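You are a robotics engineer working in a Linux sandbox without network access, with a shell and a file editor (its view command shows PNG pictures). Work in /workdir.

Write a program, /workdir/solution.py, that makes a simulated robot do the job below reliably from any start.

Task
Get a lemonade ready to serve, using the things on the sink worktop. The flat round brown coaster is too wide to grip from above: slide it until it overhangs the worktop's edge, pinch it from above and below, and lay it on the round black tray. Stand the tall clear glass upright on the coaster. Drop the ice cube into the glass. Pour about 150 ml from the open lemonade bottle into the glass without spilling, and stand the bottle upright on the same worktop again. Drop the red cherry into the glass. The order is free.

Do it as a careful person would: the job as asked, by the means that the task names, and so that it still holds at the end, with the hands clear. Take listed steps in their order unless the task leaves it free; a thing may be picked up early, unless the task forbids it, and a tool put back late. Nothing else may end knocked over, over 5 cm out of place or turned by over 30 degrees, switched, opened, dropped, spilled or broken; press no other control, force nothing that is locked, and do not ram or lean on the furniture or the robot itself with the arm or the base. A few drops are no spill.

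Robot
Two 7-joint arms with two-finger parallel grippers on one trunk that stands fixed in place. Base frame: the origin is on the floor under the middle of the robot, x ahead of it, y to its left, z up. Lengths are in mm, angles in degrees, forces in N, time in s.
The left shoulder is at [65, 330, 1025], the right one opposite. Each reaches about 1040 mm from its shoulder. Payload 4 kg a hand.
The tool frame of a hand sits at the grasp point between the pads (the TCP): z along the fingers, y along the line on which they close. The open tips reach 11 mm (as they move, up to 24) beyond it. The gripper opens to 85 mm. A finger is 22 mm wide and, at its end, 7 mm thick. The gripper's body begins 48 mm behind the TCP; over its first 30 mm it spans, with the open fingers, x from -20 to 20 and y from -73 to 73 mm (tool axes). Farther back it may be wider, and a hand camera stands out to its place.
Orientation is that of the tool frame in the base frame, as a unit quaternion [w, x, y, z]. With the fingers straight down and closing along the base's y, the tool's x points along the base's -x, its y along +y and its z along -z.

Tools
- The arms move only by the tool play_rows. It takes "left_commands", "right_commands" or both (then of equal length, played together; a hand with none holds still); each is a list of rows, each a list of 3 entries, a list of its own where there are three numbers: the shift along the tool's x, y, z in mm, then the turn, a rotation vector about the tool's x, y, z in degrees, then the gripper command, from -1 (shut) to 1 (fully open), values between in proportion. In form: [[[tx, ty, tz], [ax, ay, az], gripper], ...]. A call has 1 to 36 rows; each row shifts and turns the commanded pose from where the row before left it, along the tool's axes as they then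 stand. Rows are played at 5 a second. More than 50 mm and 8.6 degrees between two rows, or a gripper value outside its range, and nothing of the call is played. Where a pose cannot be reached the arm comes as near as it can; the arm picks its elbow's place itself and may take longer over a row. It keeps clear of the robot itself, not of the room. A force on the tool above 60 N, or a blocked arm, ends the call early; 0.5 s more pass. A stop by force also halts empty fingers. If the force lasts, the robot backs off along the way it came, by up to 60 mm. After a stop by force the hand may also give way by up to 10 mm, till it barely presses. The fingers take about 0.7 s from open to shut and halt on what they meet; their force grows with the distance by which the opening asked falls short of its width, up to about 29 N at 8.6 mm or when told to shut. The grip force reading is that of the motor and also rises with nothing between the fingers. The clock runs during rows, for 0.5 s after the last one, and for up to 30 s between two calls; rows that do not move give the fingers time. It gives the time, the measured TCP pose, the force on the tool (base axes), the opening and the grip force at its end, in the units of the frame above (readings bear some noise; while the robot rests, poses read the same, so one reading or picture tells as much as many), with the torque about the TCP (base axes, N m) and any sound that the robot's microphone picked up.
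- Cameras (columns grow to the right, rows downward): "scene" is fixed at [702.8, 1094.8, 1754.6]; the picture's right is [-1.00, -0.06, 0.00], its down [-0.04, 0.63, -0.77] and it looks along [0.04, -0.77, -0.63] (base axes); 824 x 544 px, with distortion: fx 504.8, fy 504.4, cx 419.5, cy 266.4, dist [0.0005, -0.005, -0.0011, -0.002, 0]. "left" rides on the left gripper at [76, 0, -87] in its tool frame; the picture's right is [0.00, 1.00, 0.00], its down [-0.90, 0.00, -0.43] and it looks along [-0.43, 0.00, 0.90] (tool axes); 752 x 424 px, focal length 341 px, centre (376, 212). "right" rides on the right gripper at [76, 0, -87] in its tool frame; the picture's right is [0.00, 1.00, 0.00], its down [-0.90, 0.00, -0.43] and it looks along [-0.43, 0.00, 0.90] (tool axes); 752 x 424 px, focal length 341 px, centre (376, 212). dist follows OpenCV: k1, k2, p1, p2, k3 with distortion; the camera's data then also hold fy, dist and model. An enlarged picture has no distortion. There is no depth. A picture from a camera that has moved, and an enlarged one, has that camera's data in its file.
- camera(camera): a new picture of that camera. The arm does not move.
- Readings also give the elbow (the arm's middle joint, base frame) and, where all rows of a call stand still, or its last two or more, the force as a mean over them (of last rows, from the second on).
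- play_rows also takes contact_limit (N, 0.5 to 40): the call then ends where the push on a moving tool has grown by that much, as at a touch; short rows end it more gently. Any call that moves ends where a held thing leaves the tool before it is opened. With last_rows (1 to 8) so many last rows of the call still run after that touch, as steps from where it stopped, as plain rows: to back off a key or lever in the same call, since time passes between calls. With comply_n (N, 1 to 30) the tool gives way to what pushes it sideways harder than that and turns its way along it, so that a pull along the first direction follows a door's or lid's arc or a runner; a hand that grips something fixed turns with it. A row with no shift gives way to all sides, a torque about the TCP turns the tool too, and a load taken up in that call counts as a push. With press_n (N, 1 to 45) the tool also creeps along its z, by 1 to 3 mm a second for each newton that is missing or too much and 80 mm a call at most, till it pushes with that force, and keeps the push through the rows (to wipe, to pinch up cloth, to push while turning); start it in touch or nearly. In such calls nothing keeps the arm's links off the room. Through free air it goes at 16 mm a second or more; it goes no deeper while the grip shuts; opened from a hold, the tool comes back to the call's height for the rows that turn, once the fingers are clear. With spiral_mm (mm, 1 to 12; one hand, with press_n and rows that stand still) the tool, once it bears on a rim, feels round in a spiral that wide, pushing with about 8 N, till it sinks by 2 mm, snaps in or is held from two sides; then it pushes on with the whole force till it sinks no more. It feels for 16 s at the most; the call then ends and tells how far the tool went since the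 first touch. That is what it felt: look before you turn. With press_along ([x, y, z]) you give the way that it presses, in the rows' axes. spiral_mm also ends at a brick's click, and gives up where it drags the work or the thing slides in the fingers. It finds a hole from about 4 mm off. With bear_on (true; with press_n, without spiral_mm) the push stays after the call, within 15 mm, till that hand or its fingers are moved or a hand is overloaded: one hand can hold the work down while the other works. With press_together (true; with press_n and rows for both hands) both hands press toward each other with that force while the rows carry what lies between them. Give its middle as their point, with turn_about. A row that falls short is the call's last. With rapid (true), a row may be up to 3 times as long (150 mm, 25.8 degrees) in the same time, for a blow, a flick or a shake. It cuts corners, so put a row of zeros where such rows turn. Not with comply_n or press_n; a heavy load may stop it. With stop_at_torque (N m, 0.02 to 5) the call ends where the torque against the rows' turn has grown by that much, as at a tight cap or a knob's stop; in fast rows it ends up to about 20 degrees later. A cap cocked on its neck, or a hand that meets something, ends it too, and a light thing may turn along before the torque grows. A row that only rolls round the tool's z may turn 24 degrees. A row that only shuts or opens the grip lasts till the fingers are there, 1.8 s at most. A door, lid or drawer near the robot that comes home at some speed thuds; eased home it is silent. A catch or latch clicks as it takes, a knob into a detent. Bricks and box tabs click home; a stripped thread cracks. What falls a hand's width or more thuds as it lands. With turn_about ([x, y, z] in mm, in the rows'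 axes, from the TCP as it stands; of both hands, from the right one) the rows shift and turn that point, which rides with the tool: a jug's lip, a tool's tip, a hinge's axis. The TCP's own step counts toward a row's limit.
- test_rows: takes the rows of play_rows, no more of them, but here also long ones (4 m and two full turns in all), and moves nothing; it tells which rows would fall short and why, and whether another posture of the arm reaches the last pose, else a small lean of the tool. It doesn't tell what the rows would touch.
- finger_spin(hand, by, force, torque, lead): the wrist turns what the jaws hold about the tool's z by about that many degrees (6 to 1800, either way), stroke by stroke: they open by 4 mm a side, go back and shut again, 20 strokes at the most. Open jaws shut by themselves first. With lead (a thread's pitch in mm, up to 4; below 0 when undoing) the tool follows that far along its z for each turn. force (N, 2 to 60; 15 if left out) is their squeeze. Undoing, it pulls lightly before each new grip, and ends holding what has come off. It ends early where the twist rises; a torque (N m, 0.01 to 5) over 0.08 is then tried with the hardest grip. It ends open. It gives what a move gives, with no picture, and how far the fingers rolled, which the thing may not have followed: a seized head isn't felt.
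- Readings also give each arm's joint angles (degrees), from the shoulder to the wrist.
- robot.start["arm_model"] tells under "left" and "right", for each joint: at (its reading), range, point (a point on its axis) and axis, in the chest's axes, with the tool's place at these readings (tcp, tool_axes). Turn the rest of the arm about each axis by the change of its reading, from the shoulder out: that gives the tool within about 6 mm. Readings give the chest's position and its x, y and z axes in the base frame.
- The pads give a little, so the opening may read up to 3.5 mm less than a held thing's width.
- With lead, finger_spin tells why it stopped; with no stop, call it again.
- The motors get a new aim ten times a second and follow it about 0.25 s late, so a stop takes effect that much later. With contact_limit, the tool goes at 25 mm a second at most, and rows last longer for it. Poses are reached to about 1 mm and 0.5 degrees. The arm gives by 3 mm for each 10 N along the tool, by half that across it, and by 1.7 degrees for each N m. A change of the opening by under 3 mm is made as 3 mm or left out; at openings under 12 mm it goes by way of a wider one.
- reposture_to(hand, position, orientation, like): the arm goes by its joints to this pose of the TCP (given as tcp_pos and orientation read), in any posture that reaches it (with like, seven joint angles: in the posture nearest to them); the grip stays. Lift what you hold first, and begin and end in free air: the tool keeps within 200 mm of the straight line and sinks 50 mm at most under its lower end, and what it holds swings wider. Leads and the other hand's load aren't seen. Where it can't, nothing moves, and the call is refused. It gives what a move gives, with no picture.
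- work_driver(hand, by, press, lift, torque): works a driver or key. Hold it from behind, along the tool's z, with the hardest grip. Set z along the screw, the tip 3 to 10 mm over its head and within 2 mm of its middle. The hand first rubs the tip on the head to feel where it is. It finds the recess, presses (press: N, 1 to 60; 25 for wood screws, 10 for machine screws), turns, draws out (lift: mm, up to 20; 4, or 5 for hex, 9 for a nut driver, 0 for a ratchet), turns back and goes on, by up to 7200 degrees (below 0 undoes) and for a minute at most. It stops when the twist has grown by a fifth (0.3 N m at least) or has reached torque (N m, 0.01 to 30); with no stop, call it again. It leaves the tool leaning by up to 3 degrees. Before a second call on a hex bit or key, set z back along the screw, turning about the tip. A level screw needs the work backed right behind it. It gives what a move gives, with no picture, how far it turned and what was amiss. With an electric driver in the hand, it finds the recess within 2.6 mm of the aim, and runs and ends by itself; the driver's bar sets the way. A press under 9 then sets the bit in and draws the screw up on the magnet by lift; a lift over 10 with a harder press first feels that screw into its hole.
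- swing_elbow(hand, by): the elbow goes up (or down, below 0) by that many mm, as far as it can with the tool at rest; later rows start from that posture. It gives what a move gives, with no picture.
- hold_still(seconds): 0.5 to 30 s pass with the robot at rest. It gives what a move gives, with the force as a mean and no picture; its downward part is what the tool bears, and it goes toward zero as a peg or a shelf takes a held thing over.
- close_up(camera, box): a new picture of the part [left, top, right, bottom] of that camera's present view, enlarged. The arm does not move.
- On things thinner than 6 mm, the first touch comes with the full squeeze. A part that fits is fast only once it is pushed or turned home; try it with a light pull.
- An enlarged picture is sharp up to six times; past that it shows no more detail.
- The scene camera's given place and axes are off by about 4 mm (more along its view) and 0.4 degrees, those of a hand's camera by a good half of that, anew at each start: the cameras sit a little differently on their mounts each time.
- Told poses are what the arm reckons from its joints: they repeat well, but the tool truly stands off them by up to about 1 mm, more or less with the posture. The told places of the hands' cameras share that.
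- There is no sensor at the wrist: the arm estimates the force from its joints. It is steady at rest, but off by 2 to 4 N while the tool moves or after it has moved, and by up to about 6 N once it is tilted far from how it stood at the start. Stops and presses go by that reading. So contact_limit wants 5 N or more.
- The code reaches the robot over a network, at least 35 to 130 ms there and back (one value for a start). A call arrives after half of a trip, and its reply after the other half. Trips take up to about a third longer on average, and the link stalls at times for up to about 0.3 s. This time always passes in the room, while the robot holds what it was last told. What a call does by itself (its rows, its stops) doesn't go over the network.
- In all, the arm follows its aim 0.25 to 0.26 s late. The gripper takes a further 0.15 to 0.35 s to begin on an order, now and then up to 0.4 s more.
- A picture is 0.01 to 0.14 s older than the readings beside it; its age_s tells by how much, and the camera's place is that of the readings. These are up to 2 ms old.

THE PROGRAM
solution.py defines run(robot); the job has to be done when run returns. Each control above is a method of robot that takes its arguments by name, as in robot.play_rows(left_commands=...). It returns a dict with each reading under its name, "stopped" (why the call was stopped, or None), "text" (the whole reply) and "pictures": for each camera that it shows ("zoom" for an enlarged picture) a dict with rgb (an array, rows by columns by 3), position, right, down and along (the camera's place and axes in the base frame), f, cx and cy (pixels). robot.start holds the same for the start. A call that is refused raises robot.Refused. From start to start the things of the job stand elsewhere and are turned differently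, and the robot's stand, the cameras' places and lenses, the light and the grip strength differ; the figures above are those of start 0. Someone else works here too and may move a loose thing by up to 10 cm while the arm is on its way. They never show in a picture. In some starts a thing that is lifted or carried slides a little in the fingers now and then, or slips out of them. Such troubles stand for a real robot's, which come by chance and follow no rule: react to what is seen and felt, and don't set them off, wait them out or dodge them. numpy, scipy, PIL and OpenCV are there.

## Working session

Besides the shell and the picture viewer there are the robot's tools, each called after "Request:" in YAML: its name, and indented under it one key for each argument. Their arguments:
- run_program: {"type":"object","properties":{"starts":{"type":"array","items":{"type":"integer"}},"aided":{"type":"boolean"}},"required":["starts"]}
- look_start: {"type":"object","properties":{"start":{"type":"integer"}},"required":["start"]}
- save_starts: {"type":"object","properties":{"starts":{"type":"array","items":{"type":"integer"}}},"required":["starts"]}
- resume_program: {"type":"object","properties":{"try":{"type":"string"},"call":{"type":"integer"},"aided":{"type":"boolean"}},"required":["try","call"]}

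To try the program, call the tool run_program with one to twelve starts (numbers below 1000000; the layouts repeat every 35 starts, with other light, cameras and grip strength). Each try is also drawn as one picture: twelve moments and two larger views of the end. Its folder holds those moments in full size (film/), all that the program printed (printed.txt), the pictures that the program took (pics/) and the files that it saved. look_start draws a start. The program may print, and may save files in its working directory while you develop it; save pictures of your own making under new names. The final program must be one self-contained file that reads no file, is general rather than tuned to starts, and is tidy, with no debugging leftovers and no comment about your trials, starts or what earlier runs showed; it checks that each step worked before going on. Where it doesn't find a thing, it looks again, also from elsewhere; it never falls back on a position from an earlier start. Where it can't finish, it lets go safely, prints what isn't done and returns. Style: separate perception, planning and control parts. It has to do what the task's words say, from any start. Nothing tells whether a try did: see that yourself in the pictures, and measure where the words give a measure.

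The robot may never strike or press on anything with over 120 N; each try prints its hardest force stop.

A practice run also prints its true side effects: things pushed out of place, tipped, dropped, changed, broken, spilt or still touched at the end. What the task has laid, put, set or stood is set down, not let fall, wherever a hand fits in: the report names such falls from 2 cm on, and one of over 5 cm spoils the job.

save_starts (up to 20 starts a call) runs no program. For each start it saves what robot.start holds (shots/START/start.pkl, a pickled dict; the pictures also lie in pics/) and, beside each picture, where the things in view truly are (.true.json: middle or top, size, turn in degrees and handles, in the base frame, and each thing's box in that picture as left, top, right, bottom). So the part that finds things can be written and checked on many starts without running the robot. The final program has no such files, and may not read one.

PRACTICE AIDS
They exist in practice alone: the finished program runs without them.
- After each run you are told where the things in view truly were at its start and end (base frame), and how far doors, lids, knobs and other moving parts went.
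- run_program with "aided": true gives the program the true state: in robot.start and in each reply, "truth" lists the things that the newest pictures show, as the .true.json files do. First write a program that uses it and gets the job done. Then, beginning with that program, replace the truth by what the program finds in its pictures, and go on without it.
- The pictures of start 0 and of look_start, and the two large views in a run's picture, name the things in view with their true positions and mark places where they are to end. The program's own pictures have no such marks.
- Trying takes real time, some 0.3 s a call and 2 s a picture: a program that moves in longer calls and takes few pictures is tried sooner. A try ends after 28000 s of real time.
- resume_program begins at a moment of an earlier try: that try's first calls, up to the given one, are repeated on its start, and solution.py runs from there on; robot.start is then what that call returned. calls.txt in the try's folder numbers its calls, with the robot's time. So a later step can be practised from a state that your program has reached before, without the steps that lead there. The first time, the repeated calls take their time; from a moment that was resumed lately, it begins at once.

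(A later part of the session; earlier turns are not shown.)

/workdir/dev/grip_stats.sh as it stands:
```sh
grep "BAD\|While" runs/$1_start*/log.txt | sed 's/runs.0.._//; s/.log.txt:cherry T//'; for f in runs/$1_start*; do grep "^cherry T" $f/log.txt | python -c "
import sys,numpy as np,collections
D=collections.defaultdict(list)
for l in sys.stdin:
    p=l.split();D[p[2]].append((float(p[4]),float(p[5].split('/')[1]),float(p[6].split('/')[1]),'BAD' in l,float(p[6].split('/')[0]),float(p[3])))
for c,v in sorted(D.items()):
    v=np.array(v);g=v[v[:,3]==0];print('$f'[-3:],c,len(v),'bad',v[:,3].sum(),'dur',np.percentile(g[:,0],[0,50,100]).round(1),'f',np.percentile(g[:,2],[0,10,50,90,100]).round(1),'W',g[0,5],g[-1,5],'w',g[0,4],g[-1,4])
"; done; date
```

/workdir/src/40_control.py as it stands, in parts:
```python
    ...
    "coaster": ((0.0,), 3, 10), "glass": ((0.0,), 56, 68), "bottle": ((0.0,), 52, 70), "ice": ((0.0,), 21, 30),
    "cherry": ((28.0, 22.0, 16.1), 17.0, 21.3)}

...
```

Request:
run_program:
  starts: [169,171,117,167,163,159]
  aided: true

```text
start 169: the program ran to its end; ended at 677 s after 471 calls; force stops 0; side effects: cherry broken; picture: runs/031_start169/film.png
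truly, at the start (base frame, mm): coaster middle [635.0, -285.0, 913.0], turned 19.0 degrees; round tray middle [720.0, 100.0, 922.0], turned 180.0 degrees; tall glass middle [855.0, -259.0, 985.0], turned -81.0 degrees; ice cube middle [686.0, 351.0, 922.0], turned 6.0 degrees; lemonade bottle middle [535.0, 403.0, 1026.0], turned -11.0 degrees; right sink unit worktop top [788.0, 140.0, 910.0], turned -90.0 degrees; cocktail cherry middle [560.0, -80.0, 919.0], turned 180.0 degrees
truly, at the end (base frame, mm): coaster middle [635.0, -285.0, 913.0], turned 19.0 degrees; round tray middle [720.0, 100.0, 922.0], turned 180.0 degrees; tall glass middle [855.0, -259.0, 985.0], turned -81.0 degrees; ice cube middle [686.0, 351.0, 922.0], turned 6.0 degrees; lemonade bottle middle [535.0, 403.0, 1026.0], turned -11.0 degrees; right sink unit worktop top [788.0, 140.0, 910.0], turned -90.0 degrees; cocktail cherry middle [556.0, -85.0, 919.0], turned -177.0 degrees; spray bottle middle [988.0, -60.0, 1045.0], turned -120.0 degrees
truly, parts that move: spray bottle trigger turns from 0 (shut) to 20 (open) degrees: -0 at the start, -0 to -0 on the way, -0 at the end; sink unit cupboard door turns from 0 (shut) to 94 (open) degrees: 0 at the start, 0 to 0 on the way, 0 at the end
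UNDONE; []; ml 0; clock 677

start 171: the program ran to its end; ended at 610 s after 436 calls; force stops 0; side effects: cherry broken; picture: runs/031_start171/film.png
truly, at the start (base frame, mm): coaster middle [558.0, -341.0, 913.0], turned 15.0 degrees; round tray middle [720.0, 50.0, 922.0], turned 180.0 degrees; tall glass middle [921.0, -336.0, 985.0], turned -173.0 degrees; ice cube middle [764.0, 382.0, 922.0], turned 78.0 degrees; lemonade bottle middle [746.0, 490.0, 1026.0], turned -162.0 degrees; right sink unit worktop top [788.0, 90.0, 910.0], turned -90.0 degrees; cocktail cherry middle [560.0, -130.0, 919.0], turned 180.0 degrees
truly, at the end (base frame, mm): coaster middle [558.0, -341.0, 913.0], turned 15.0 degrees; round tray middle [720.0, 50.0, 922.0], turned 180.0 degrees; tall glass middle [921.0, -336.0, 985.0], turned -173.0 degrees; ice cube middle [764.0, 382.0, 922.0], turned 78.0 degrees; lemonade bottle middle [746.0, 490.0, 1026.0], turned -162.0 degrees; right sink unit worktop top [788.0, 90.0, 910.0], turned -90.0 degrees; cocktail cherry middle [557.0, -129.0, 919.0], turned 175.0 degrees; spray bottle middle [988.0, -110.0, 1045.0], turned -120.0 degrees
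truly, parts that move: spray bottle trigger turns from 0 (shut) to 20 (open) degrees: -0 at the start, -0 to -0 on the way, -0 at the end; sink unit cupboard door turns from 0 (shut) to 94 (open) degrees: 0 at the start, 0 to 0 on the way, 0 at the end
UNDONE; []; ml 0; clock 610

start 117: the program ran to its end; ended at 630 s after 433 calls; force stops 0; side effects: none; picture: runs/031_start117/film.png
truly, at the start (base frame, mm): coaster middle [530.0, -494.0, 913.0], turned 156.0 degrees; round tray middle [720.0, -50.0, 922.0], turned 180.0 degrees; tall glass middle [810.0, -497.0, 985.0], turned 59.0 degrees; ice cube middle [600.0, 199.0, 922.0], turned 101.0 degrees; lemonade bottle middle [709.0, 437.0, 1026.0], turned 177.0 degrees; right sink unit worktop top [788.0, -9.0, 910.0], turned -90.0 degrees; cocktail cherry middle [560.0, -230.0, 919.0], turned -180.0 degrees
truly, at the end (base frame, mm): coaster middle [530.0, -494.0, 913.0], turned 156.0 degrees; round tray middle [720.0, -50.0, 922.0], turned 180.0 degrees; tall glass middle [810.0, -497.0, 985.0], turned 59.0 degrees; ice cube middle [600.0, 199.0, 922.0], turned 101.0 degrees; lemonade bottle middle [709.0, 437.0, 1026.0], turned 177.0 degrees; right sink unit worktop top [788.0, -9.0, 910.0], turned -90.0 degrees; cocktail cherry middle [558.0, -227.0, 919.0], turned -171.0 degrees; spray bottle middle [988.0, -209.0, 1045.0], turned -120.0 degrees
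truly, parts that move: spray bottle trigger turns from 0 (shut) to 20 (open) degrees: -0 at the start, -0 to -0 on the way, -0 at the end; sink unit cupboard door turns from 0 (shut) to 94 (open) degrees: 0 at the start, 0 to 0 on the way, 0 at the end
UNDONE; []; ml 0; clock 630

start 167: the program ran to its end; ended at 574 s after 436 calls; force stops 0; side effects: cherry broken; picture: runs/031_start167/film.png
truly, at the start (base frame, mm): coaster middle [717.0, -257.0, 913.0], turned 175.0 degrees; round tray middle [720.0, 150.0, 922.0], turned 180.0 degrees; tall glass middle [764.0, -136.0, 985.0], turned 1.0 degrees; ice cube middle [781.0, 419.0, 922.0], turned 116.0 degrees; lemonade bottle middle [619.0, 602.0, 1026.0], turned -28.0 degrees; right sink unit worktop top [788.0, 190.0, 910.0], turned -90.0 degrees; cocktail cherry middle [560.0, -30.0, 919.0], turned 180.0 degrees
truly, at the end (base frame, mm): coaster middle [717.0, -257.0, 913.0], turned 175.0 degrees; round tray middle [720.0, 150.0, 922.0], turned 180.0 degrees; tall glass middle [764.0, -136.0, 985.0], turned 1.0 degrees; ice cube middle [781.0, 419.0, 922.0], turned 116.0 degrees; lemonade bottle middle [619.0, 602.0, 1026.0], turned -28.0 degrees; right sink unit worktop top [788.0, 190.0, 910.0], turned -90.0 degrees; cocktail cherry middle [558.0, -32.0, 919.0], turned -174.0 degrees; spray bottle middle [988.0, -10.0, 1045.0], turned -120.0 degrees
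truly, parts that move: sink unit cupboard door turns from 0 (shut) to 94 (open) degrees: 0 at the start, 0 to 0 on the way, 0 at the end
UNDONE; []; ml 0; clock 574

start 163: the program ran to its end; ended at 171 s after 80 calls; force stops 0; side effects: none; picture: runs/031_start163/film.png
truly, at the start (base frame, mm): coaster middle [780.0, -370.0, 913.0], turned 38.0 degrees; round tray middle [720.0, 0.0, 922.0], turned 180.0 degrees; tall glass middle [968.0, -298.0, 985.0], turned -161.0 degrees; ice cube middle [765.0, 324.0, 922.0], turned -132.0 degrees; lemonade bottle middle [661.0, 454.0, 1026.0], turned 122.0 degrees; right sink unit worktop top [788.0, 40.0, 910.0], turned -90.0 degrees; cocktail cherry middle [560.0, -180.0, 919.0], turned 180.0 degrees
truly, at the end (base frame, mm): coaster middle [780.0, -370.0, 913.0], turned 38.0 degrees; round tray middle [720.0, 0.0, 922.0], turned 180.0 degrees; tall glass middle [968.0, -298.0, 985.0], turned -161.0 degrees; ice cube middle [765.0, 324.0, 922.0], turned -132.0 degrees; lemonade bottle middle [661.0, 454.0, 1026.0], turned 122.0 degrees; right sink unit worktop top [788.0, 40.0, 910.0], turned -90.0 degrees; cocktail cherry middle [520.0, -225.0, 919.0], turned -178.0 degrees; sink unit cupboard door middle [527.0, -103.0, 515.0], turned to 0.0 degrees (shut 0.0, open 94.0); spray bottle middle [988.0, -160.0, 1045.0], turned -120.0 degrees
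truly, parts that move: sink unit cupboard door turns from 0 (shut) to 94 (open) degrees: 0 at the start, 0 to 0 on the way, 0 at the end
UNDONE; crash; ml 0; clock 171;  for f in EXTRA]
             ~~~~~~~~^^
  File "solution.py", line 2410, in work
    try: self.take_small(name)
         ~~~~~~~~~~~~~~~^^^^^^
  File "solution.py", line 2135, in take_small
    hand.take(leg.takes)
    ~~~~~~~~~^^^^^^^^^^^
  File "solution.py", line 2391, in stair
    c='EA'[i%2];o=W-3.3
                  ~^~~~
TypeError: unsupported operand type(s) for -: 'NoneType' and 'float'

start 159: the program ran to its end; ended at 501 s after 414 calls; force stops 0; side effects: none; picture: runs/031_start159/film.png
truly, at the start (base frame, mm): coaster middle [693.0, -416.0, 913.0], turned -68.0 degrees; round tray middle [770.0, 50.0, 922.0], turned 180.0 degrees; tall glass middle [726.0, -202.0, 985.0], turned 54.0 degrees; ice cube middle [702.0, 481.0, 922.0], turned -59.0 degrees; lemonade bottle middle [843.0, 520.0, 1026.0], turned 53.0 degrees; right sink unit worktop top [838.0, 90.0, 910.0], turned -90.0 degrees; cocktail cherry middle [610.0, -130.0, 919.0], turned 180.0 degrees
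truly, at the end (base frame, mm): coaster middle [693.0, -416.0, 913.0], turned -68.0 degrees; round tray middle [770.0, 50.0, 922.0], turned 180.0 degrees; tall glass middle [726.0, -202.0, 985.0], turned 54.0 degrees; ice cube middle [702.0, 481.0, 922.0], turned -59.0 degrees; lemonade bottle middle [843.0, 520.0, 1026.0], turned 53.0 degrees; right sink unit worktop top [838.0, 90.0, 910.0], turned -90.0 degrees; cocktail cherry middle [611.0, -129.0, 919.0], turned 178.0 degrees; spray bottle middle [1038.0, -110.0, 1045.0], turned -120.0 degrees
truly, parts that move: sink unit cupboard door turns from 0 (shut) to 94 (open) degrees: 0 at the start, 0 to 0 on the way, 0 at the end
UNDONE; []; ml 0; clock 501
```

```bash
cd /workdir; bash dev/grip_stats.sh 031
```

```text
start117 E 20.5 1.3 18.6/3.5 17.1/0.2 BAD
start167 E 20.4 1.4 18.4/3.6 17.3/1.0 BAD
start169 E 20.0 1.2 14.4/28.9 17.2/0.1 BAD
start169 E 19.6 1.3 18.0/15.0 17.2/1.4 BAD
start171 A 20.3 2.2 15.2/17.5 16.3/0.2 BAD
117 A 65 bad 0.0 dur [1.  1.2 2.3] f [ 4.9  5.4  8.8  9.7 10.5] W 20.5 19.8 w 19.4 18.2
117 E 65 bad 1.0 dur [1.  1.9 2.4] f [ 5.6  7.   8.7  9.3 10.6] W 20.5 19.8 w 19.4 18.6
159 A 65 bad 0.0 dur [1.  1.2 1.4] f [5.6 6.1 6.4 6.8 7. ] W 20.4 20.4 w 19.6 19.6
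159 E 65 bad 0.0 dur [1.  1.2 1.4] f [ 9.1  9.4  9.8 10.2 10.4] W 20.4 20.4 w 19.6 19.6
167 A 65 bad 0.0 dur [1.  1.3 2.6] f [ 4.3  6.2  8.   9.7 10.5] W 20.4 20.1 w 19.7 18.4
167 E 65 bad 1.0 dur [1.1 1.4 2. ] f [ 6.8  7.3  8.3  9.7 10.9] W 20.4 20.1 w 19.0 18.4
169 A 65 bad 0.0 dur [0.9 1.3 2.2] f [ 7.3  8.3  8.9 10.9 12.5] W 20.0 18.4 w 18.4 17.2
169 E 65 bad 2.0 dur [1.2 1.8 2.2] f [ 6.1  7.6  8.6  9.2 11.9] W 20.0 18.4 w 18.8 17.2
171 A 65 bad 1.0 dur [0.9 1.2 2.3] f [ 5.7  6.3  8.9 10.4 11.4] W 20.3 20.3 w 19.5 18.9
171 E 65 bad 0.0 dur [1.  1.9 2.4] f [ 5.9  6.3  8.5  9.9 11.3] W 20.3 20.3 w 19.5 18.9
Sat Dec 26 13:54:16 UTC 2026
```

```bash
cd /workdir; sed -i 's/"cherry": ((28.0, 22.0, 16.1), 17.0, 21.3)/"cherry": ((28.0, 22.0, 16.5), 17.2, 21.5)/' src/40_control.py; sed -n 191,278p src/34_moves.py; cat src/36_planner.py
```

```text
    def lowerings(self, plan):
        """The open lower finger takes the coaster's near edge down to the tray and slips out."""
        now = plan.poses[-1]
        ahead = unit(vec(now.R[:, 2], 0.0))
        far_edge = now.place(plan.hold.point(heading(plan.hold.azimuth) * COASTER_RADIUS))
        under = np.array([0.0, -np.sign(now.R[2, 1]) * (self.LAY_OPENING / 2 + 7), fingertip(self.LAY_OPENING)])
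        low = holding(under, vec(far_edge - ahead * 90, self.world.places["tray"][2] + TRAY_FLOOR + 5), now.R)
        out = low.moved(-ahead * 20)
        yield Leg([low, out, out.moved(-ahead * 40 + UP * 110)], 0.0, self.LAY_OPENING, ("coaster",))

    # ---- glass and bottle ----

    def side_grasps(self, name):
        place = self.world.places[name]
        styles, rise = {"glass": (((10, 88), (25, 98), (40, 115)), 0),
                        "bottle": (((0, 100), (12, 100), (20, 100)), 65)}[name]

        def stage(plan):
            for (azimuth, swing), (pitch, height) in itertools.product(self.azimuths(plan.side, place, 75, 15), styles):
                grasp = Pose(place + UP * height, aim(azimuth, pitch))
                poses = [grasp.backed(back).moved(UP * rise * share)
                         for back, share in ((150, 1), (90, 1), (66, 0.5), (44, 0), (22, 0), (0, 0))]
                yield Leg(poses, swing / 60 + pitch / 30 + self.reach_cost(plan.side, place),
                          ignore=(name,), takes=Hold.of(name, place, grasp), looks=5)
        return stage

    def detours(self, plan, end):
        """Ways for a load, with a cost for each: straight, nearer to the robot, high up, or first drawn in."""
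        start, shoulder = self.lifted(plan), self.arms[plan.side].shoulder
        yield [start, end], 0.0
        for share, pull in itertools.product((0.15, 0.5), (100, 190)):
            between = start.toward(end, [share])[0]
            yield [start, between.moved(unit(vec(shoulder - between.p, 0.0)) * pull), end], 0.2 + pull / 400
        yield [start, start.moved(UP * 140), end.at_height(start.p[2] + 140), end], 1.5
        inward = unit(vec(shoulder - start.p, 0.0)) * 110
        yield [plan.poses[-1].moved(inward + UP * 12), start.moved(inward), end], 3.0

    def lifted(self, plan):
        """The pose above the plan's last one in which the load's foot is at carrying height or more."""
        now = plan.poses[-1]
        return now.moved(UP * max(0.0, self.world.worktop.height + self.LIFT - now.place(plan.hold.foot)[2]))

    def carries(self, goal, halts=False):
        """The thing stays upright and is stood at the goal. It may halt where the camera sees the goal past it."""
        def stage(plan):
            hold, start = plan.hold, plan.poses[-1]
            for azimuth, swing in self.azimuths(plan.side, goal, 60, 20):
                down = holding(hold.foot, goal, hold.level(azimuth))
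                over = holding(hold.foot, vec(goal, self.world.worktop.height + self.LIFT), down.R)
                aside = heading(azimuth + 90) * np.copysign(160, (start.p - goal) @ heading(azimuth + 90))
                halt = over.moved(aside - heading(azimuth) * 150) if halts else over
                for way, cost in self.detours(plan, halt):
                    yield Leg(way + [over, down], cost + swing / 60, WIDTHS[hold.name], ("coaster",), hold)
        return stage

    @staticmethod
    def releases(plan):
        clear = plan.poses[-1].backed(85)
        rise = 65 if plan.hold.name == "bottle" else 10
        yield Leg([clear, clear.backed(45).moved(UP * rise)], ignore=(plan.hold.name,))

    def pour_starts(self, plan):
        """The bottle is brought beside the glass, so that it will pour toward the other arm."""
        glass = self.world.places["glass"]
        for azimuth, swing in self.azimuths(plan.side, glass, 45, 15):
            tilt = Tilt(plan.hold, glass, azimuth, 1.0 if plan.side == "left" else -1.0)
            for way, cost in self.detours(plan, tilt.pose(0)):
                yield Leg(way, cost + swing / 60, 2 * BOTTLE_RADIUS, carries=plan.hold, tilt=tilt)

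    @staticmethod
    def pours(plan):
        tilt = plan.legs[-1].tilt
        yield Leg(tilt.poses(0, tilt.ANGLES[-1]), 0.0, 2 * BOTTLE_RADIUS, carries=plan.hold, tilt=tilt)

    def watches(self, tilt):
        """The other hand looks into the glass from the side, across the stream."""
        target = tilt.glass + UP * 75

        def stage(plan):
            for slant, distance in itertools.product(range(20, 161, 10), (290, 340, 400)):
                azimuth = tilt.azimuth + tilt.sense * slant
                pose = holding(EYE, target - heading(azimuth) * distance + UP * 195, aim(azimuth, 0))
                yield Leg([pose], abs(slant - 50) / 30 + distance / 100)
        return stage

    # ---- ice and cherry ----



class Planner:
    """Chooses the hand and the poses for a step. Each method gives its plans best first."""

    SUITABLE = 3.0    # the cost up to which a posture is as good as the planned one

    def __init__(self, arms, world, bystanders, variety=0.0):
        self.arms, self.world, self.bystanders = arms, world, bystanders
        self.moves, self.judge = Moves(arms, world), Judge(arms, world, bystanders, variety)

    def supposing(self, name, place):
        return Planner(self.arms, self.world.with_place(name, place), self.bystanders, self.judge.variety)

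    def by_either_hand(self, *stages, sides=SIDES):
        return sorted((plan for side in sides for plan in self.judge.search(Plan(side), *stages)),
                      key=lambda plan: plan.cost)

    def onward(self, state, *stages):
        """Plans that go on from where a hand is now."""
        return self.judge.search(state, *stages)

    # ---- the steps ----

    def push(self):
        """Draw the coaster to a place on the edge at which it can be pinched."""
        plans, moves = [], self.moves
        for slant in sorted(range(-60, 61, 12), key=abs):
            pushes = self.by_either_hand(moves.forks(slant), moves.draws, moves.leaves)
            if pushes:
                spot = pushes[0].legs[1].poses[-1].place(pushes[0].hold.foot)
                pinches = self.supposing("coaster", spot).pinch()
                plans += [replace(push, cost=push.cost + pinches[0].cost) for push in pushes if pinches]
            if plans and min(plan.cost for plan in plans) < 8.5 + abs(slant) / 12:
                break
        return sorted(plans, key=lambda plan: plan.cost)

    def pinch(self):
        return self.by_either_hand(self.moves.pinches, self.moves.lays, self.moves.lowerings)

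    def shift(self, name, goal, halts=False):
        return self.by_either_hand(self.moves.side_grasps(name), self.moves.carries(goal, halts), self.moves.releases)

    def drop(self, name):
        return self.by_either_hand(self.moves.top_grasps(name), self.moves.drops)

    def pour(self):
        plans = self.by_either_hand(self.moves.side_grasps("bottle"), self.moves.pour_starts, self.moves.pours)
        return [plan for plan in plans if self.watch(plan)] or plans

    def watch(self, pouring):
        """Plans for the other hand that let it see a pouring and keep out of its way."""
        bystanders = {**self.bystanders, pouring.side: pouring.last_leg}
        return Judge(self.arms, self.world, bystanders, self.judge.variety).search(
            Plan(OTHER[pouring.side]), self.moves.watches(pouring.legs[-1].tilt))

    def make_room(self, plan_step, needed):
        """Plans that stand the glass or the bottle aside, if that frees the way for a step that needs other things."""
        for name in ("glass", "bottle"):
            if name in needed or name not in self.world.places or self.world.rests_on(name, "tray", TRAY_RADIUS):
                continue
            if plan_step(self.supposing(name, None)):
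                for place in self.moves.free_places(name, self.world.places[name])[:12]:
                    plans = self.shift(name, place)
                    if plans and plan_step(self.supposing(name, place)):
                        return plans
        return []

    # ---- getting there ----

    def escape(self, state, opening):
        """The short way out for a hand that stands too close to something; none if it stands free."""
        now = state.poses[-1]
        if self.judge.clearance(now, opening) > MARGIN + 4:
            return []
        ways = [[now, now.backed(back), now.backed(back).moved(UP * rise)]
                for back, rise in ((0, 110), (40, 90), (90, 60), (90, 0))]
        _, costs = self.judge.follow(state.side, ways, np.tile(state.postures[-1], (len(ways), 1)))
        room = [np.mean([min(self.judge.clearance(pose, opening), 20.0) for pose in sweep(way, 15.0, 5.0)])
                for way in ways]
        return ways[np.argmax(room - np.minimum(costs, 100.0))][1:]

    def fitted(self, plan, arrivals):
        """Ways that arrive at the plan's first pose, dearer as they leave the arm less able to go on; best first."""
        postures = np.array([plan.postures[0]] + [way.postures[-1] for way in arrivals])
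        _, costs = self.judge.follow(plan.side, [plan.poses[:1] + plan.poses] * len(postures), postures)
        costs, elbows = np.minimum(costs, 6.0), self.arms[plan.side].links(postures)[:, Arm.ELBOW]
        strays = np.linalg.norm(elbows - elbows[0], axis=1)
        extras = 3 * np.maximum(0, costs - costs[0]) + np.maximum(0, strays - 90) / 35
        return sorted((replace(way, cost=way.cost + extra) for way, extra in zip(arrivals, extras[1:])),
                      key=lambda way: way.cost)

    def suits(self, state, plan):
        """Whether an arm that has come to the plan's first pose is about as able to go on as was planned."""
        return self.fitted(plan, [state])[0].cost < self.SUITABLE

    def direct_way(self, state, plan, limit):
        """Poses that lead to the plan's first pose without a change of posture and within a cost, or None."""
        ways = self.fitted(plan, self.onward(state, self.moves.transits(plan.poses[0])))
        return ways[0].poses[1:] if ways and ways[0].cost < limit else None

    def ways_with_swing(self, state, plan):
        """A way up into free air, and those that lead from there, in a new posture, down to the plan."""
        downs = self.fitted(plan, self.judge.search(Plan(plan.side), self.moves.heights(plan.poses[0]),
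                                                    self.moves.transits(plan.poses[0])))
        options = [(up, [down for down in downs
                         if self.judge.swing_is_clear(plan.side, up.postures[-1], down.postures[0])])
                   for up in self.onward(state, self.moves.heights(state.poses[-1])) or [state]]
        return min(((up, downs) for up, downs in options if downs), key=lambda pair: pair[0].cost + pair[1][0].cost,
                   default=(state, []))
```

```bash
cd /workdir; cat src/32_judge.py; sed -n 1,131p src/15_world.py
```

```text
MARGIN = 6.0    # that the hand keeps from things


@dataclass
class Leg:
    """Poses that a hand passes in straight lines, and what it must keep clear on the way."""
    poses: list
    cost: float = 0.0
    opening: float = OPEN
    ignore: tuple = ()       # things that the hand or its load is meant to touch
    carries: Hold = None
    takes: Hold = None       # what the hand holds after this leg
    looks: int = 2           # how many of the first poses are for looking at the thing to be taken
    margin: float = MARGIN
    tilt: object = None


@dataclass
class Plan:
    """Legs for one hand, one after the other, with the joint angles at their poses."""
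    side: str
    poses: tuple = ()
    postures: tuple = ()
    hold: Hold = None
    legs: tuple = ()
    cost: float = 0.0

    @property
    def last_leg(self):
        """The same plan from where its last leg begins."""
        count = len(self.legs[-1].poses) + 1
        return replace(self, poses=self.poses[-count:], postures=self.postures[-count:])

    def way_along(self, leg):
        return list(self.poses[-1:] or leg.poses[:1]) + leg.poses


class Judge:
    """Tells which legs an arm can follow without touching anything, and ranks them."""

    LINK_RADIUS = 55.0
    STRENGTH = 33.8    # N m that the shoulder can still lift

    def __init__(self, arms, world, bystanders, variety):
        """bystanders: for each arm, the plan that it is taken to follow while the other one moves.
        variety: the most that is added to a leg's cost by chance, so that a plan that failed gives way to others."""
        self.arms, self.world, self.variety = arms, world, variety
        self.bystander = {side: cKDTree(self.bulk(bystanders[OTHER[side]])) for side in SIDES}

    def bulk(self, plan):
        """Points along an arm and along its load, at all poses of a plan."""
        points = list(self.arms[plan.side].links(np.array(plan.postures)))
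        if plan.hold:
            axis = plan.hold.point(np.linspace(0 * UP, SHAPES[plan.hold.name][-1][1] * UP, 4))
            points += [pose.place(axis) for pose in plan.poses]
        return np.vstack(points)

    def gap_to_other_arm(self, side, points):
        return self.bystander[side].query(points, distance_upper_bound=250.0)[0] - self.LINK_RADIUS - 25.0

    def hand_gap(self, side, poses, leg):
        """The least room that hand and load have between these poses; below zero the way is blocked."""
        shape, ignore = hand_points(leg.opening), leg.ignore
        keep = np.where(np.arange(len(shape)) < PAD_POINTS, -1.0, 4.0)
        if leg.carries:
            shape, ignore = np.vstack([shape, leg.carries.points]), ignore + (leg.carries.name,)
            keep = np.r_[keep, np.full(len(leg.carries.points), -8.0)]
        passed = sweep(poses, 20.0, 5.0)
        points = np.array([pose.p for pose in passed])[:, None] + shape @ np.array([pose.R.T for pose in passed])
        if (self.world.gap_to_room(points) < keep).any():
            return -1.0
        gap = self.world.gap_to_things(points, ignore).min() - leg.margin
        if leg.takes:
            shutting = [hand_points(width)[:PAD_POINTS] for width in np.arange(WIDTHS[leg.takes.name], leg.opening, 12)]
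            gap = min(gap, self.world.gap_to_things(poses[-1].place(shutting), ignore).min())
        if gap < 0:
            return gap
        column = gap_to_cylinder(points, self.arms[side].shoulder, 65.0, 70.0)
        return min(gap, column.min(), self.gap_to_other_arm(side, points[::3, ::3]).min())

    def clearance(self, pose, opening):
        """The room that an empty hand has in this pose."""
        points = pose.place(hand_points(opening))
        return min(self.world.gap_to_room(points).min(), self.world.gap_to_things(points).min())

    def arm_gap(self, side, links):
        """The room that elbow and forearm have."""
        forearm = links[:, Arm.ELBOW:Arm.WRIST + 1]
        lowest = forearm - UP * self.LINK_RADIUS / 2
        gap = np.minimum(self.world.gap_to_things(lowest), self.world.gap_to_room(lowest))
        return np.minimum(gap, self.gap_to_other_arm(side, forearm)).min(1) - self.LINK_RADIUS

    def follow(self, side, ways, q, loads=0.0):
        """Tracks ways of equal length from the postures q; gives the postures and a cost for each way."""
        arm, postures = self.arms[side], []
        reached, loads = np.ones(len(ways), bool), np.broadcast_to(loads, len(ways))
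        slack, bend, gap, reserve = np.full((4, len(ways)), 99.0)
        for k in range(1, len(ways[0])):
            ends = [way[k - 1:k + 1] for way in ways]
            count = 1 + int(max(max(distance / 70, angle / 14) for distance, angle in (a.gap(b) for a, b in ends)))
            steps = [a.toward(b, np.arange(1, count + 1) / count) for a, b in ends]
            for i in range(count):
                last = i == count - 1
                q, miss = arm.solve(q, [way[i] for way in steps], 7 if last else 4)
                links = arm.links(q)
                reached &= miss < (2.0 if last else 8.0)
                slack, bend = np.minimum(slack, arm.slack(q)), np.minimum(bend, q[:, 3])
                gap = np.minimum(gap, self.arm_gap(side, links))
                reserve = np.minimum(reserve, self.STRENGTH - arm.moment(links, loads))
            postures.append(q)
        cost = (np.maximum(0, 15 - slack) / 6 + np.maximum(0, 35 - bend) / 10 + np.maximum(0, 25 - gap) / 15
                + np.maximum(0, 2 - reserve) + np.maximum(0, arm.swivel(links) - 40) / 30
                + np.maximum(0, 150 - arm.elbow_height(q)) / 100)
        return np.stack(postures, 1), np.where(reached & (gap > 0) & (reserve > 0), cost, np.inf)

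    def appended(self, side, offers):
        """For offers of (plan, leg, cost): the plans with the leg added, where it can be followed."""
        if offers[0][0].poses:
            q = np.array([plan.postures[-1] for plan, _, _ in offers])
        else:
            q = self.arms[side].postures_for([leg.poses[0] for _, leg, _ in offers])
            offers = offers * (len(q) // len(offers))
        longest = max(len(leg.poses) for _, leg, _ in offers)
        ways = [plan.way_along(leg) + leg.poses[-1:] * (longest - len(leg.poses)) for plan, leg, _ in offers]
        loads = [MASSES.get(leg.carries.name, 0.0) if leg.carries else 0.0 for _, leg, _ in offers]
        postures, costs = self.follow(side, ways, q, loads)
        return [Plan(side, plan.poses + tuple(leg.poses), plan.postures + tuple(angles[:len(leg.poses)]),
                     leg.takes or plan.hold, plan.legs + (leg,), cost + more)
                for (plan, leg, cost), angles, more in zip(offers, postures, costs) if np.isfinite(more)]

    def extend(self, plans, stage, wanted):
        """The plans, each with a leg of this stage added; the likeliest are judged first, till there are enough."""
        offers = sorted(((plan, leg, plan.cost + leg.cost + self.variety * random.random())
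                         for plan in plans for leg in stage(plan)), key=lambda offer: offer[2])
        found, batch = [], []
        for index, (plan, leg, cost) in enumerate(offers, 1):
            gap = self.hand_gap(plan.side, plan.way_along(leg), leg)
            if gap >= 0:
                batch.append((plan, leg, cost + max(0.0, 20 - gap) / 12))
            if batch and (len(batch) == 8 + 2 * wanted or index == len(offers)):
                found, batch = sorted(found + self.appended(plan.side, batch), key=lambda p: p.cost), []
                if len(found) >= wanted and found[0].cost < cost + 1.0:
                    break
        return found[:2 * wanted]

    def search(self, start, *stages):
        """Plans that lead from the start through one leg of each stage; best first."""
        for wanted in (3, 24):
            plans, exhausted = [start], True
            for stage in stages:
                plans = self.extend(plans, stage, wanted)
                exhausted &= len(plans) < wanted
            if plans or exhausted:
                break
        return plans

    def swing_is_clear(self, side, start, goal):
        """Whether the hand stays clear while the joints turn evenly from one posture to another."""
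        p, R, _, _ = self.arms[side].forward(start + np.linspace(0, 1, 20)[:, None] * (goal - start))
        points = p[:, None] + hand_points(OPEN) @ R.transpose(0, 2, 1)
        return min(self.world.gap_to_room(points).min(), self.world.gap_to_things(points).min()) > 20


# ======================================================================
# The room and the hand
# ======================================================================

SHAPES = {  # upright cylinders that enclose a thing: radius, height
    "tray": [(TRAY_RADIUS, TRAY_FLOOR)],
    "coaster": [(COASTER_RADIUS, COASTER_THICKNESS)],
    "glass": [(GLASS_RADIUS, GLASS_HEIGHT)],
    "bottle": [(BOTTLE_RADIUS, 165.0), (24.0, 195.0), (17.0, BOTTLE_HEIGHT)],
    "ice": [(17.0, ICE_HEIGHT)],
    "cherry": [(CHERRY_RADIUS + 1, 2 * CHERRY_RADIUS)],
    "cap": [(16.0, 16.0)],
}
BOTTLE_PROFILE = [(30, 0), (32, 10), (32, 45), (32, 80), (32, 120), (31, 145), (27, 165), (21, 185),
                  (16, 205), (16, 214), (MOUTH_RADIUS, BOTTLE_HEIGHT)]


@lru_cache
def body_points(name):
    """Points on the surface of an upright thing, from the middle of its foot."""
    radius, height = SHAPES[name][0]
    profile = [(radius, z) for z in np.linspace(0, height, 2 + int(height // 50))]
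    return np.vstack([circle(r, 16) + UP * z for r, z in (BOTTLE_PROFILE if name == "bottle" else profile)])


@dataclass
class Worktop:
    """The worktop: a point on its front edge, the azimuth into it, and its free ends along the edge."""
    origin: np.ndarray
    azimuth: float
    right_end: float = -620.0
    left_end: float = 620.0

    @property
    def height(self):
        return self.origin[2]

    def at(self, inward, leftward, above=0.0):
        return self.origin + inward * heading(self.azimuth) + leftward * heading(self.azimuth + 90) + above * UP

    def coordinates(self, points):
        offset = points - self.origin
        return offset @ heading(self.azimuth), offset @ heading(self.azimuth + 90)

    def surface(self, border):
        """Points all over the worktop, but for a border."""
        return np.array([self.at(inward, leftward) for inward in np.linspace(border, WORKTOP_DEPTH - border, 15)
                         for leftward in np.linspace(self.right_end + border, self.left_end - border, 30)])

    def margin(self, points):
        """How far points lie inside the worktop's outline."""
        inward, leftward = self.coordinates(points)
        return np.minimum(np.minimum(inward, WORKTOP_DEPTH - inward),
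                          np.minimum(leftward - self.right_end, self.left_end - leftward))


@dataclass
class World:
    """What is known of the room."""
    worktop: Worktop
    places: dict                                   # name -> middle of the thing's foot
    clutter: list = field(default_factory=list)    # (place, radius, height) of what else stands there
    ice_yaw: float = 0.0

    def with_place(self, name, place):
        """The same room with one thing elsewhere, or without it."""
        places = {**self.places, name: place}
        return replace(self, places={key: value for key, value in places.items() if value is not None})

    def with_move(self, name, place):
        """The same room with one thing elsewhere, and with it whatever it bears."""
        old, reach = self.places[name], SHAPES[name][0][0]
        return replace(self, places={key: at + place - old if at[2] > old[2] and apart(at, old) < reach else at
                                     for key, at in self.places.items()}).with_place(name, place)

    def rests_on(self, name, base, within):
        return name in self.places and base in self.places and apart(self.places[name], self.places[base]) < within

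    def set_down(self, name, points):
        """The points at the height at which this thing would stand there."""
        points = np.array(points, float)
        points[..., 2] = self.worktop.height
        for base, reach, rise in (("tray", TRAY_RADIUS - 10, TRAY_FLOOR),
                                  ("coaster", COASTER_RADIUS - 5, COASTER_THICKNESS),
                                  ("glass", GLASS_RADIUS - 5, GLASS_FLOOR)):
            if base == name:
                break
            if base in self.places:
                over = np.linalg.norm((points - self.places[base])[..., :2], axis=-1) < reach
                points[..., 2] = np.where(over, self.places[base][2] + rise, points[..., 2])
        return points

    def cylinders(self, but=()):
        """Place, radius and height of the cylinders that enclose the things."""
        return self.clutter + [(place, *shape) for name, place in self.places.items() if name not in but
                               for shape in SHAPES[name]]

    def bodies(self, but=()):
        """For each of those cylinders: points that enclose it with some room to spare."""
        return [place + np.vstack([circle(radius + 7, 12) + UP * z for z in np.linspace(0, height + 4, 8)])
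                for place, radius, height in self.cylinders(but)]

    def rim(self):
        """For each short piece of the tray's rim: points that enclose it."""
        posts = self.places["tray"] + np.array([circle(radius, 24) + UP * z for z in (0, TRAY_RIM + 2)
                                                for radius in (TRAY_RADIUS - 20, TRAY_RADIUS + 4)])
        return list(np.vstack([posts, np.roll(posts, 1, 1)]).swapaxes(0, 1))

    def gap_to_room(self, points):
        """Distance of points from the worktop, the wall behind it and the tray's floor."""
        inward, _ = self.worktop.coordinates(points)
        gap = np.minimum(np.maximum(-inward, points[..., 2] - self.worktop.height), WORKTOP_DEPTH - 20 - inward)
        return np.minimum(gap, gap_to_cylinder(points, self.places["tray"], *SHAPES["tray"][0]))

    def gap_to_things(self, points, ignore=()):
        """Distance of points from the tray's rim and from the things that are not ignored."""
        tray = self.places["tray"]
        across = np.abs(gap_to_cylinder(points, tray, TRAY_RADIUS - 7, np.inf)) - 7
        gap = np.maximum(across, points[..., 2] - tray[2] - TRAY_RIM)
        for cylinder in self.cylinders(but=("tray", *ignore)):
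            gap = np.minimum(gap, gap_to_cylinder(points, *cylinder))
        return gap


# The hand, in its tool frame.
OPEN, WRIST_LENGTH = 85.0, 310.0
EYE = np.array([76.0, 0.0, -87.0])
PAD_POINTS = 16
```

```bash
cd /workdir; cat src/24_find.py; sed -n 1,75p src/22_patterns.py
```

```text
SEEN = {"tray": 0.33, "coaster": 0.42, "glass": 0.48, "bottle": 0.43, "ice": 0.44, "cherry": 0.5, "cap": 0.45}
STAYS = 1.4         # how much more a sighting counts at the place where the thing was before
MOVED_BY = 130.0    # how far from its last place a thing is looked for at first


def find_eye(picture):
    """Where a hand's camera truly sits, from the open finger pads in a picture given in the tool frame."""
    rear, front = -26.7, 7.1
    edges = (((11, 43.8, rear), (11, 43.8, front), 8), ((11, 49, rear), (11, 49, front), 6),
             ((-10.6, 42.4, rear), (-10.6, 42.4, front), 8), ((11, 43, front), (11, 48, front), 4),
             ((-10.6, 43, rear), (-10.6, 45.4, rear), 2), ((11, 45, rear), (11, 48, rear), 3))
    lines = np.array([[a + (b - a) * (k + 0.5) / count, unit(b - a)] for *ends, count in edges for side in (1, -1)
                      for a, b in [np.array(ends) * [1, side, 1]] for k in range(count)])
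    eye = EYE
    for step, tolerance in ((2.0, 1.0), (0.7, 0.5), (0.25, 0.25)):
        eyes = eye + step * corners(*[range(-4, 5)] * 3)
        scores = picture.support(lines[:, 0] + (picture.position - eyes)[:, None], lines[:, 1], tolerance).mean(1)
        eye = eyes[scores.argmax()]
    return eye if scores.max() > 0.65 else EYE


def glare(picture, worktop):
    """The patch of the worktop under a hand's camera, in which the hand itself is mirrored."""
    return vec(picture.position, worktop.height) + circle(0.55 * (picture.position[2] - worktop.height), 12)


def sightings(world, name, pictures, centre=None):
    """Places at which a thing seems to be, best first: around a centre, or anywhere on the worktop."""
    worktop = world.worktop
    if name in ("ice", "cap"):
        others = world.bodies(but=("tray", name)) + world.rim()
        pictures = [picture.without(others + [glare(picture, worktop)] * (centre is not None), worktop.surface(8))
                    for picture in pictures]
    places = grid(worktop.at(300, 0), 700.0, 6.0) if centre is None else grid(centre, MOVED_BY, 6.0)
    places = world.set_down(name, places)
    allowed = worktop.margin(places) > (-10 if name == "coaster" else 20)
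    for cylinder in world.clutter:
        allowed &= gap_to_cylinder(places, *cylinder) > 0
    rough = candidates(PATTERNS[name], pictures, places, 6.0, allowed)
    found = [sharpen(PATTERNS[name], pictures, place, 6.0, 1.5) for place in rough]
    return sorted(found, key=lambda s: -s.score) or [Sighting(0.0, worktop.at(300, 0))]


def noted(world, name, sighting):
    if name == "ice":
        world = replace(world, ice_yaw=ICE_YAWS[sighting.variant])
    return (world.with_move if name in world.places else world.with_place)(name, sighting.place)


def find_near(world, name, pictures):
    """The sighting of a thing near its last place, or None."""
    last = world.places[name]
    found = [replace(s, score=s.score * (STAYS if apart(s.place, last) < 15 else 1.0))
             for s in sightings(world, name, pictures, last)]
    return max((s for s in found if s.score >= SEEN[name]), key=lambda s: s.score, default=None)


def notice_moves(world, pictures, but):
    """The room, with the large things that are plainly seen elsewhere than before at their new places."""
    for name in ("tray", "glass", "bottle"):
        if name in world.places and name not in but and pictures[0].shows(world.places[name] + UP * 20):
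            found = find_near(world, name, pictures)
            if found and found.score > 0.55 and apart(found.place, world.places[name]) > 25:
                world = noted(world, name, found)
    return world


def find_things(world, names, pictures):
    """The room, with those of these things that are plainly seen on the worktop."""
    for name in names:
        found = sightings(world, name, pictures)[0]
        if found.score >= SEEN[name]:
            world = noted(world, name, found)
    return world


def line_scores(pictures, origin, normals, offsets, span, tolerance):
    """Support for level lines, one for each normal and each offset from the origin."""
    scores = []
    for normal in normals:
        along = np.cross(UP, normal)
        points = origin + offsets[:, None, None] * normal + span[:, None] * along
        seen = np.array([picture.shows(points) for picture in pictures])
        found = np.array([picture.support(points, along, tolerance) for picture in pictures])
        scores.append((found * seen).sum((0, 2)) / (seen.sum((0, 2)) + len(span) / 4))
    return np.array(scores)


def nearest_line(scores, offsets):
    """The offset of the first clear line, going outward."""
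    peaks = (scores == ndimage.maximum_filter1d(scores, 7)) & (scores >= 0.6 * scores.max())
    return float(offsets[peaks.argmax()])


def find_worktop(pictures, tray):
    """The edges of the worktop on which the tray lies."""
    along, offsets = np.linspace(-450, 450, 60), np.arange(TRAY_RADIUS + 10, 450, 3.0)
    azimuths = azimuth_of(tray) + np.arange(-70, 70, 1.0)
    front, back = (line_scores(pictures, tray, [sign * heading(a) for a in azimuths], offsets, along, 4.0)
                   for sign in (-1, 1))
    azimuths = azimuths[(front.max(1) + back.max(1) / 2).argmax()] + np.arange(-2, 2, 0.2)
    offsets = np.arange(TRAY_RADIUS + 10, 450, 1.0)
    front = line_scores(pictures, tray, [-heading(a) for a in azimuths], offsets, along, 1.0)
    azimuth = azimuths[front.max(1).argmax()]
    origin = tray - heading(azimuth) * nearest_line(front[front.max(1).argmax()], offsets)
    offsets = np.arange(TRAY_RADIUS + 60, 800, 2.0)
    ends = line_scores(pictures, origin + heading(azimuth) * 280, [heading(azimuth - 90), heading(azimuth + 90)],
                       offsets, np.linspace(-240, 240, 40), 2.0)
    right, left = (nearest_line(scores, offsets) if scores.max() > 0.25 else offsets[-1] for scores in ends)
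    return Worktop(origin, azimuth, -right, left)


def find_tray(pictures, centre, reach, step):
    rough = candidates(PATTERNS["tray"], pictures, grid(centre, reach, step), step, count=3)
    return max((sharpen(PATTERNS["tray"], pictures, place, step, 1.5) for place in rough), key=lambda s: s.score)


def find_room(pictures):
    """The worktop and the tray on it, or None."""
    rough = find_tray(pictures, np.array([600.0, 0.0, WORKTOP_HEIGHT]), 800.0, 10.0)
    heights = [find_tray(pictures, rough.place + UP * rise, 30.0, 6.0) for rise in range(-24, 25, 8)]
    tray = max(heights, key=lambda s: s.score - abs(s.place[2] - WORKTOP_HEIGHT) / 100)
    return World(find_worktop(pictures, tray.place), {"tray": tray.place}) if tray.score > 0.2 else None


def unexplored(world):
    """The room, as if anything up to a bottle's height stood all over the worktop."""
    return replace(world, clutter=[(world.worktop.at(320, left), 340, 240) for left in range(-600, 601, 200)])


def find_clutter(world, pictures):
    """Tall things that are no part of the job: columns that are coloured from every side."""
    places = grid(world.worktop.at(300, 0), 700, 10.0)
    places = places[world.worktop.margin(places) > 0]
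    columns = places[:, None] + UP * np.arange(15, 200, 15.0)[:, None]
    world = replace(world, clutter=[])
    while len(world.clutter) < 6:
        views = [picture.without(world.bodies(but=("tray", "glass", "ice"))) for picture in pictures]
        saturation, seen = np.array([view.tint(columns, (0, 0, 1, 0)) for view in views]).swapaxes(0, 1)
        votes = ((saturation > 0.4) * seen).sum(0)
        solid = np.where(votes > 0.7 * seen.sum(0) + 1.5, votes, 0.0)
        strength = solid.sum(1) * ((solid > 0).sum(1) >= 3)
        part = (strength > 0) & (np.linalg.norm(places - places[strength.argmax()], axis=1) < 55)
        if part.sum() < 4:
            break
        world.clutter.append((np.average(places[part], 0, strength[part]), 60.0, 280.0))
    return world


def find_all(pictures):
    """The worktop and what is plainly seen on it, or None. The ice is too faint to be sure of from afar."""
    world = find_room(pictures)
    if world is None:
        return None
    return find_clutter(find_things(world, ("bottle", "coaster", "cherry", "cap", "glass"), pictures), pictures)


def novelty(before, after, glass):
    """How much the lower part of the glass differs between two pictures from one place, against their grain."""
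    across = np.cross(UP, unit(vec(before.position - glass, 0.0)))
    plane = np.array([across, UP, np.zeros(3)])
    patch = glass + UP * (GLASS_FLOOR + 22) + grid(np.zeros(3), 36, 0.5) @ plane
    inside = (np.abs((patch - glass) @ across) < 24) & (before.shows(patch) * after.shows(patch) > 0.5)
    if inside.mean() < 0.3:
        return 0.0

    def details(picture, shifts):
        logs = picture.logs()
        for shift in shifts:
            values = picture.sample(logs, picture.project(patch + shift))
            yield values - cv2.GaussianBlur(values, (0, 0), 10)

    new, = details(after, [np.zeros(3)])
    change = np.min([cv2.GaussianBlur(((new - old) ** 2).mean(2), (0, 0), 2)
                     for old in details(before, grid(np.zeros(3), 1.5, 0.5).reshape(-1, 3) @ plane)], 0)[inside]
    return float(np.sqrt(np.percentile(change, 98) / np.percentile(change, 25)))


def arc(radius, height, count, spread=180.0):
    """Points and tangents of a level circle, so many degrees to either side of the x axis."""
    outward = np.array([heading(spread * ((2 * k + 1) / count - 1)) for k in range(count)])
    return np.stack([outward * radius + UP * height, np.cross(UP, outward)], 1)


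def flanks(profile, count):
    """Points and tangents of both sides of a round body with this profile of radii and heights."""
    lines = []
    for (r0, z0), (r1, z1) in zip(profile, profile[1:]):
        for side, share in itertools.product((1, -1), (np.arange(count) + 0.5) / count):
            step = np.array([0.0, side * (r1 - r0), z1 - z0])
            lines.append([np.array([0.0, side * r0, z0]) + share * step, unit(step)])
    return np.array(lines)


def rings(count, *sizes, spread=180.0):
    return np.vstack([arc(radius, height, count, spread)[:, 0] for radius, height in sizes])


def weighted_mean(values, weights):
    return (values * weights).sum(-1) / (weights.sum(-1) + 1e-3)


@dataclass
class Pattern:
    """How a thing looks. Points are given from the middle of its foot, with x toward the camera."""
    lines: np.ndarray             # points and tangents of its edges
    tint: tuple = None            # weights of the tints by which it stands out, scaled to give about 1
    inside: np.ndarray = None     # points that have this colour
    outside: np.ndarray = None    # points beside it, which have not
    sides: np.ndarray = None      # for a thing that is not round: from where each edge shows, as azimuth and spread

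    def match(self, picture, places, tolerance):
        """Per place: how well the picture agrees with the pattern (up to 1), and how much of it is in view."""
        toward = unit((picture.position - places) * [1, 1, 0] + 1e-6)
        axes = np.stack([toward, np.cross(UP, toward), np.broadcast_to(UP, toward.shape)], 1)
        facing = 1.0
        if self.sides is not None:
            azimuths = np.degrees(np.arctan2(toward[:, 1:2], toward[:, :1]))
            axes, facing = np.eye(3), np.abs(wrap(azimuths - self.sides[:, 0])) < self.sides[:, 1]
        points = places[:, None] + self.lines[:, 0] @ axes
        seen = picture.shows(points) * facing
        score = weighted_mean(picture.support(points, self.lines[:, 1] @ axes, tolerance), seen)
        if self.tint:
            within = weighted_mean(*picture.tint(places[:, None] + self.inside @ axes, self.tint))
            beside, shown = picture.tint(places[:, None] + self.outside @ axes, self.tint)
            usual = weighted_mean(beside, shown)
            contrast = within - usual - weighted_mean(np.abs(beside - usual[:, None]), shown)
            score = np.sqrt(np.maximum(score, 0) * np.maximum(np.tanh(contrast), 0)) * (shown.mean(1) > 0.3)
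        return score, seen.sum(1) / (seen * 0 + facing).sum(1)

    def score(self, pictures, places, tolerance):
        """The agreement of all pictures that show each place."""
        total, weight = np.zeros((2, len(places)))
        probes = self.lines[::len(self.lines) // 4, 0]
        for picture in pictures:
            in_view = np.flatnonzero(picture.shows(places[:, None] + probes).any(1))
            for part in np.split(in_view, range(2000, len(in_view), 2000)) if len(in_view) else ():
                score, seen = self.match(picture, places[part], tolerance)
                total[part] += score * seen ** 2
                weight[part] += seen ** 2
        return total / (weight + 0.2)


CUBE_LINES = (  # the camera's azimuth from a face's normal, its spread; places along and up that face, on level lines
    (0, 28, ((1.5, 12), (4.5, 12), (2.5, 1), (2.5, 24))),
    (45, 20, ((-2, 0.5), (1, 0.5), (4, 0.5), (7, 0.5), (5, 12))),
    (90, 25, ((-6, 11.5), (-2, 15), (2, 19), (6, 22))),
    (135, 20, ((-6, 12), (-6, 15), (-3, 14), (-3, 17.5), (0, 18), (4, 19))),
    (180, 28, ((1, 12.5), (3.5, 12.5), (6, 12.5))))
```

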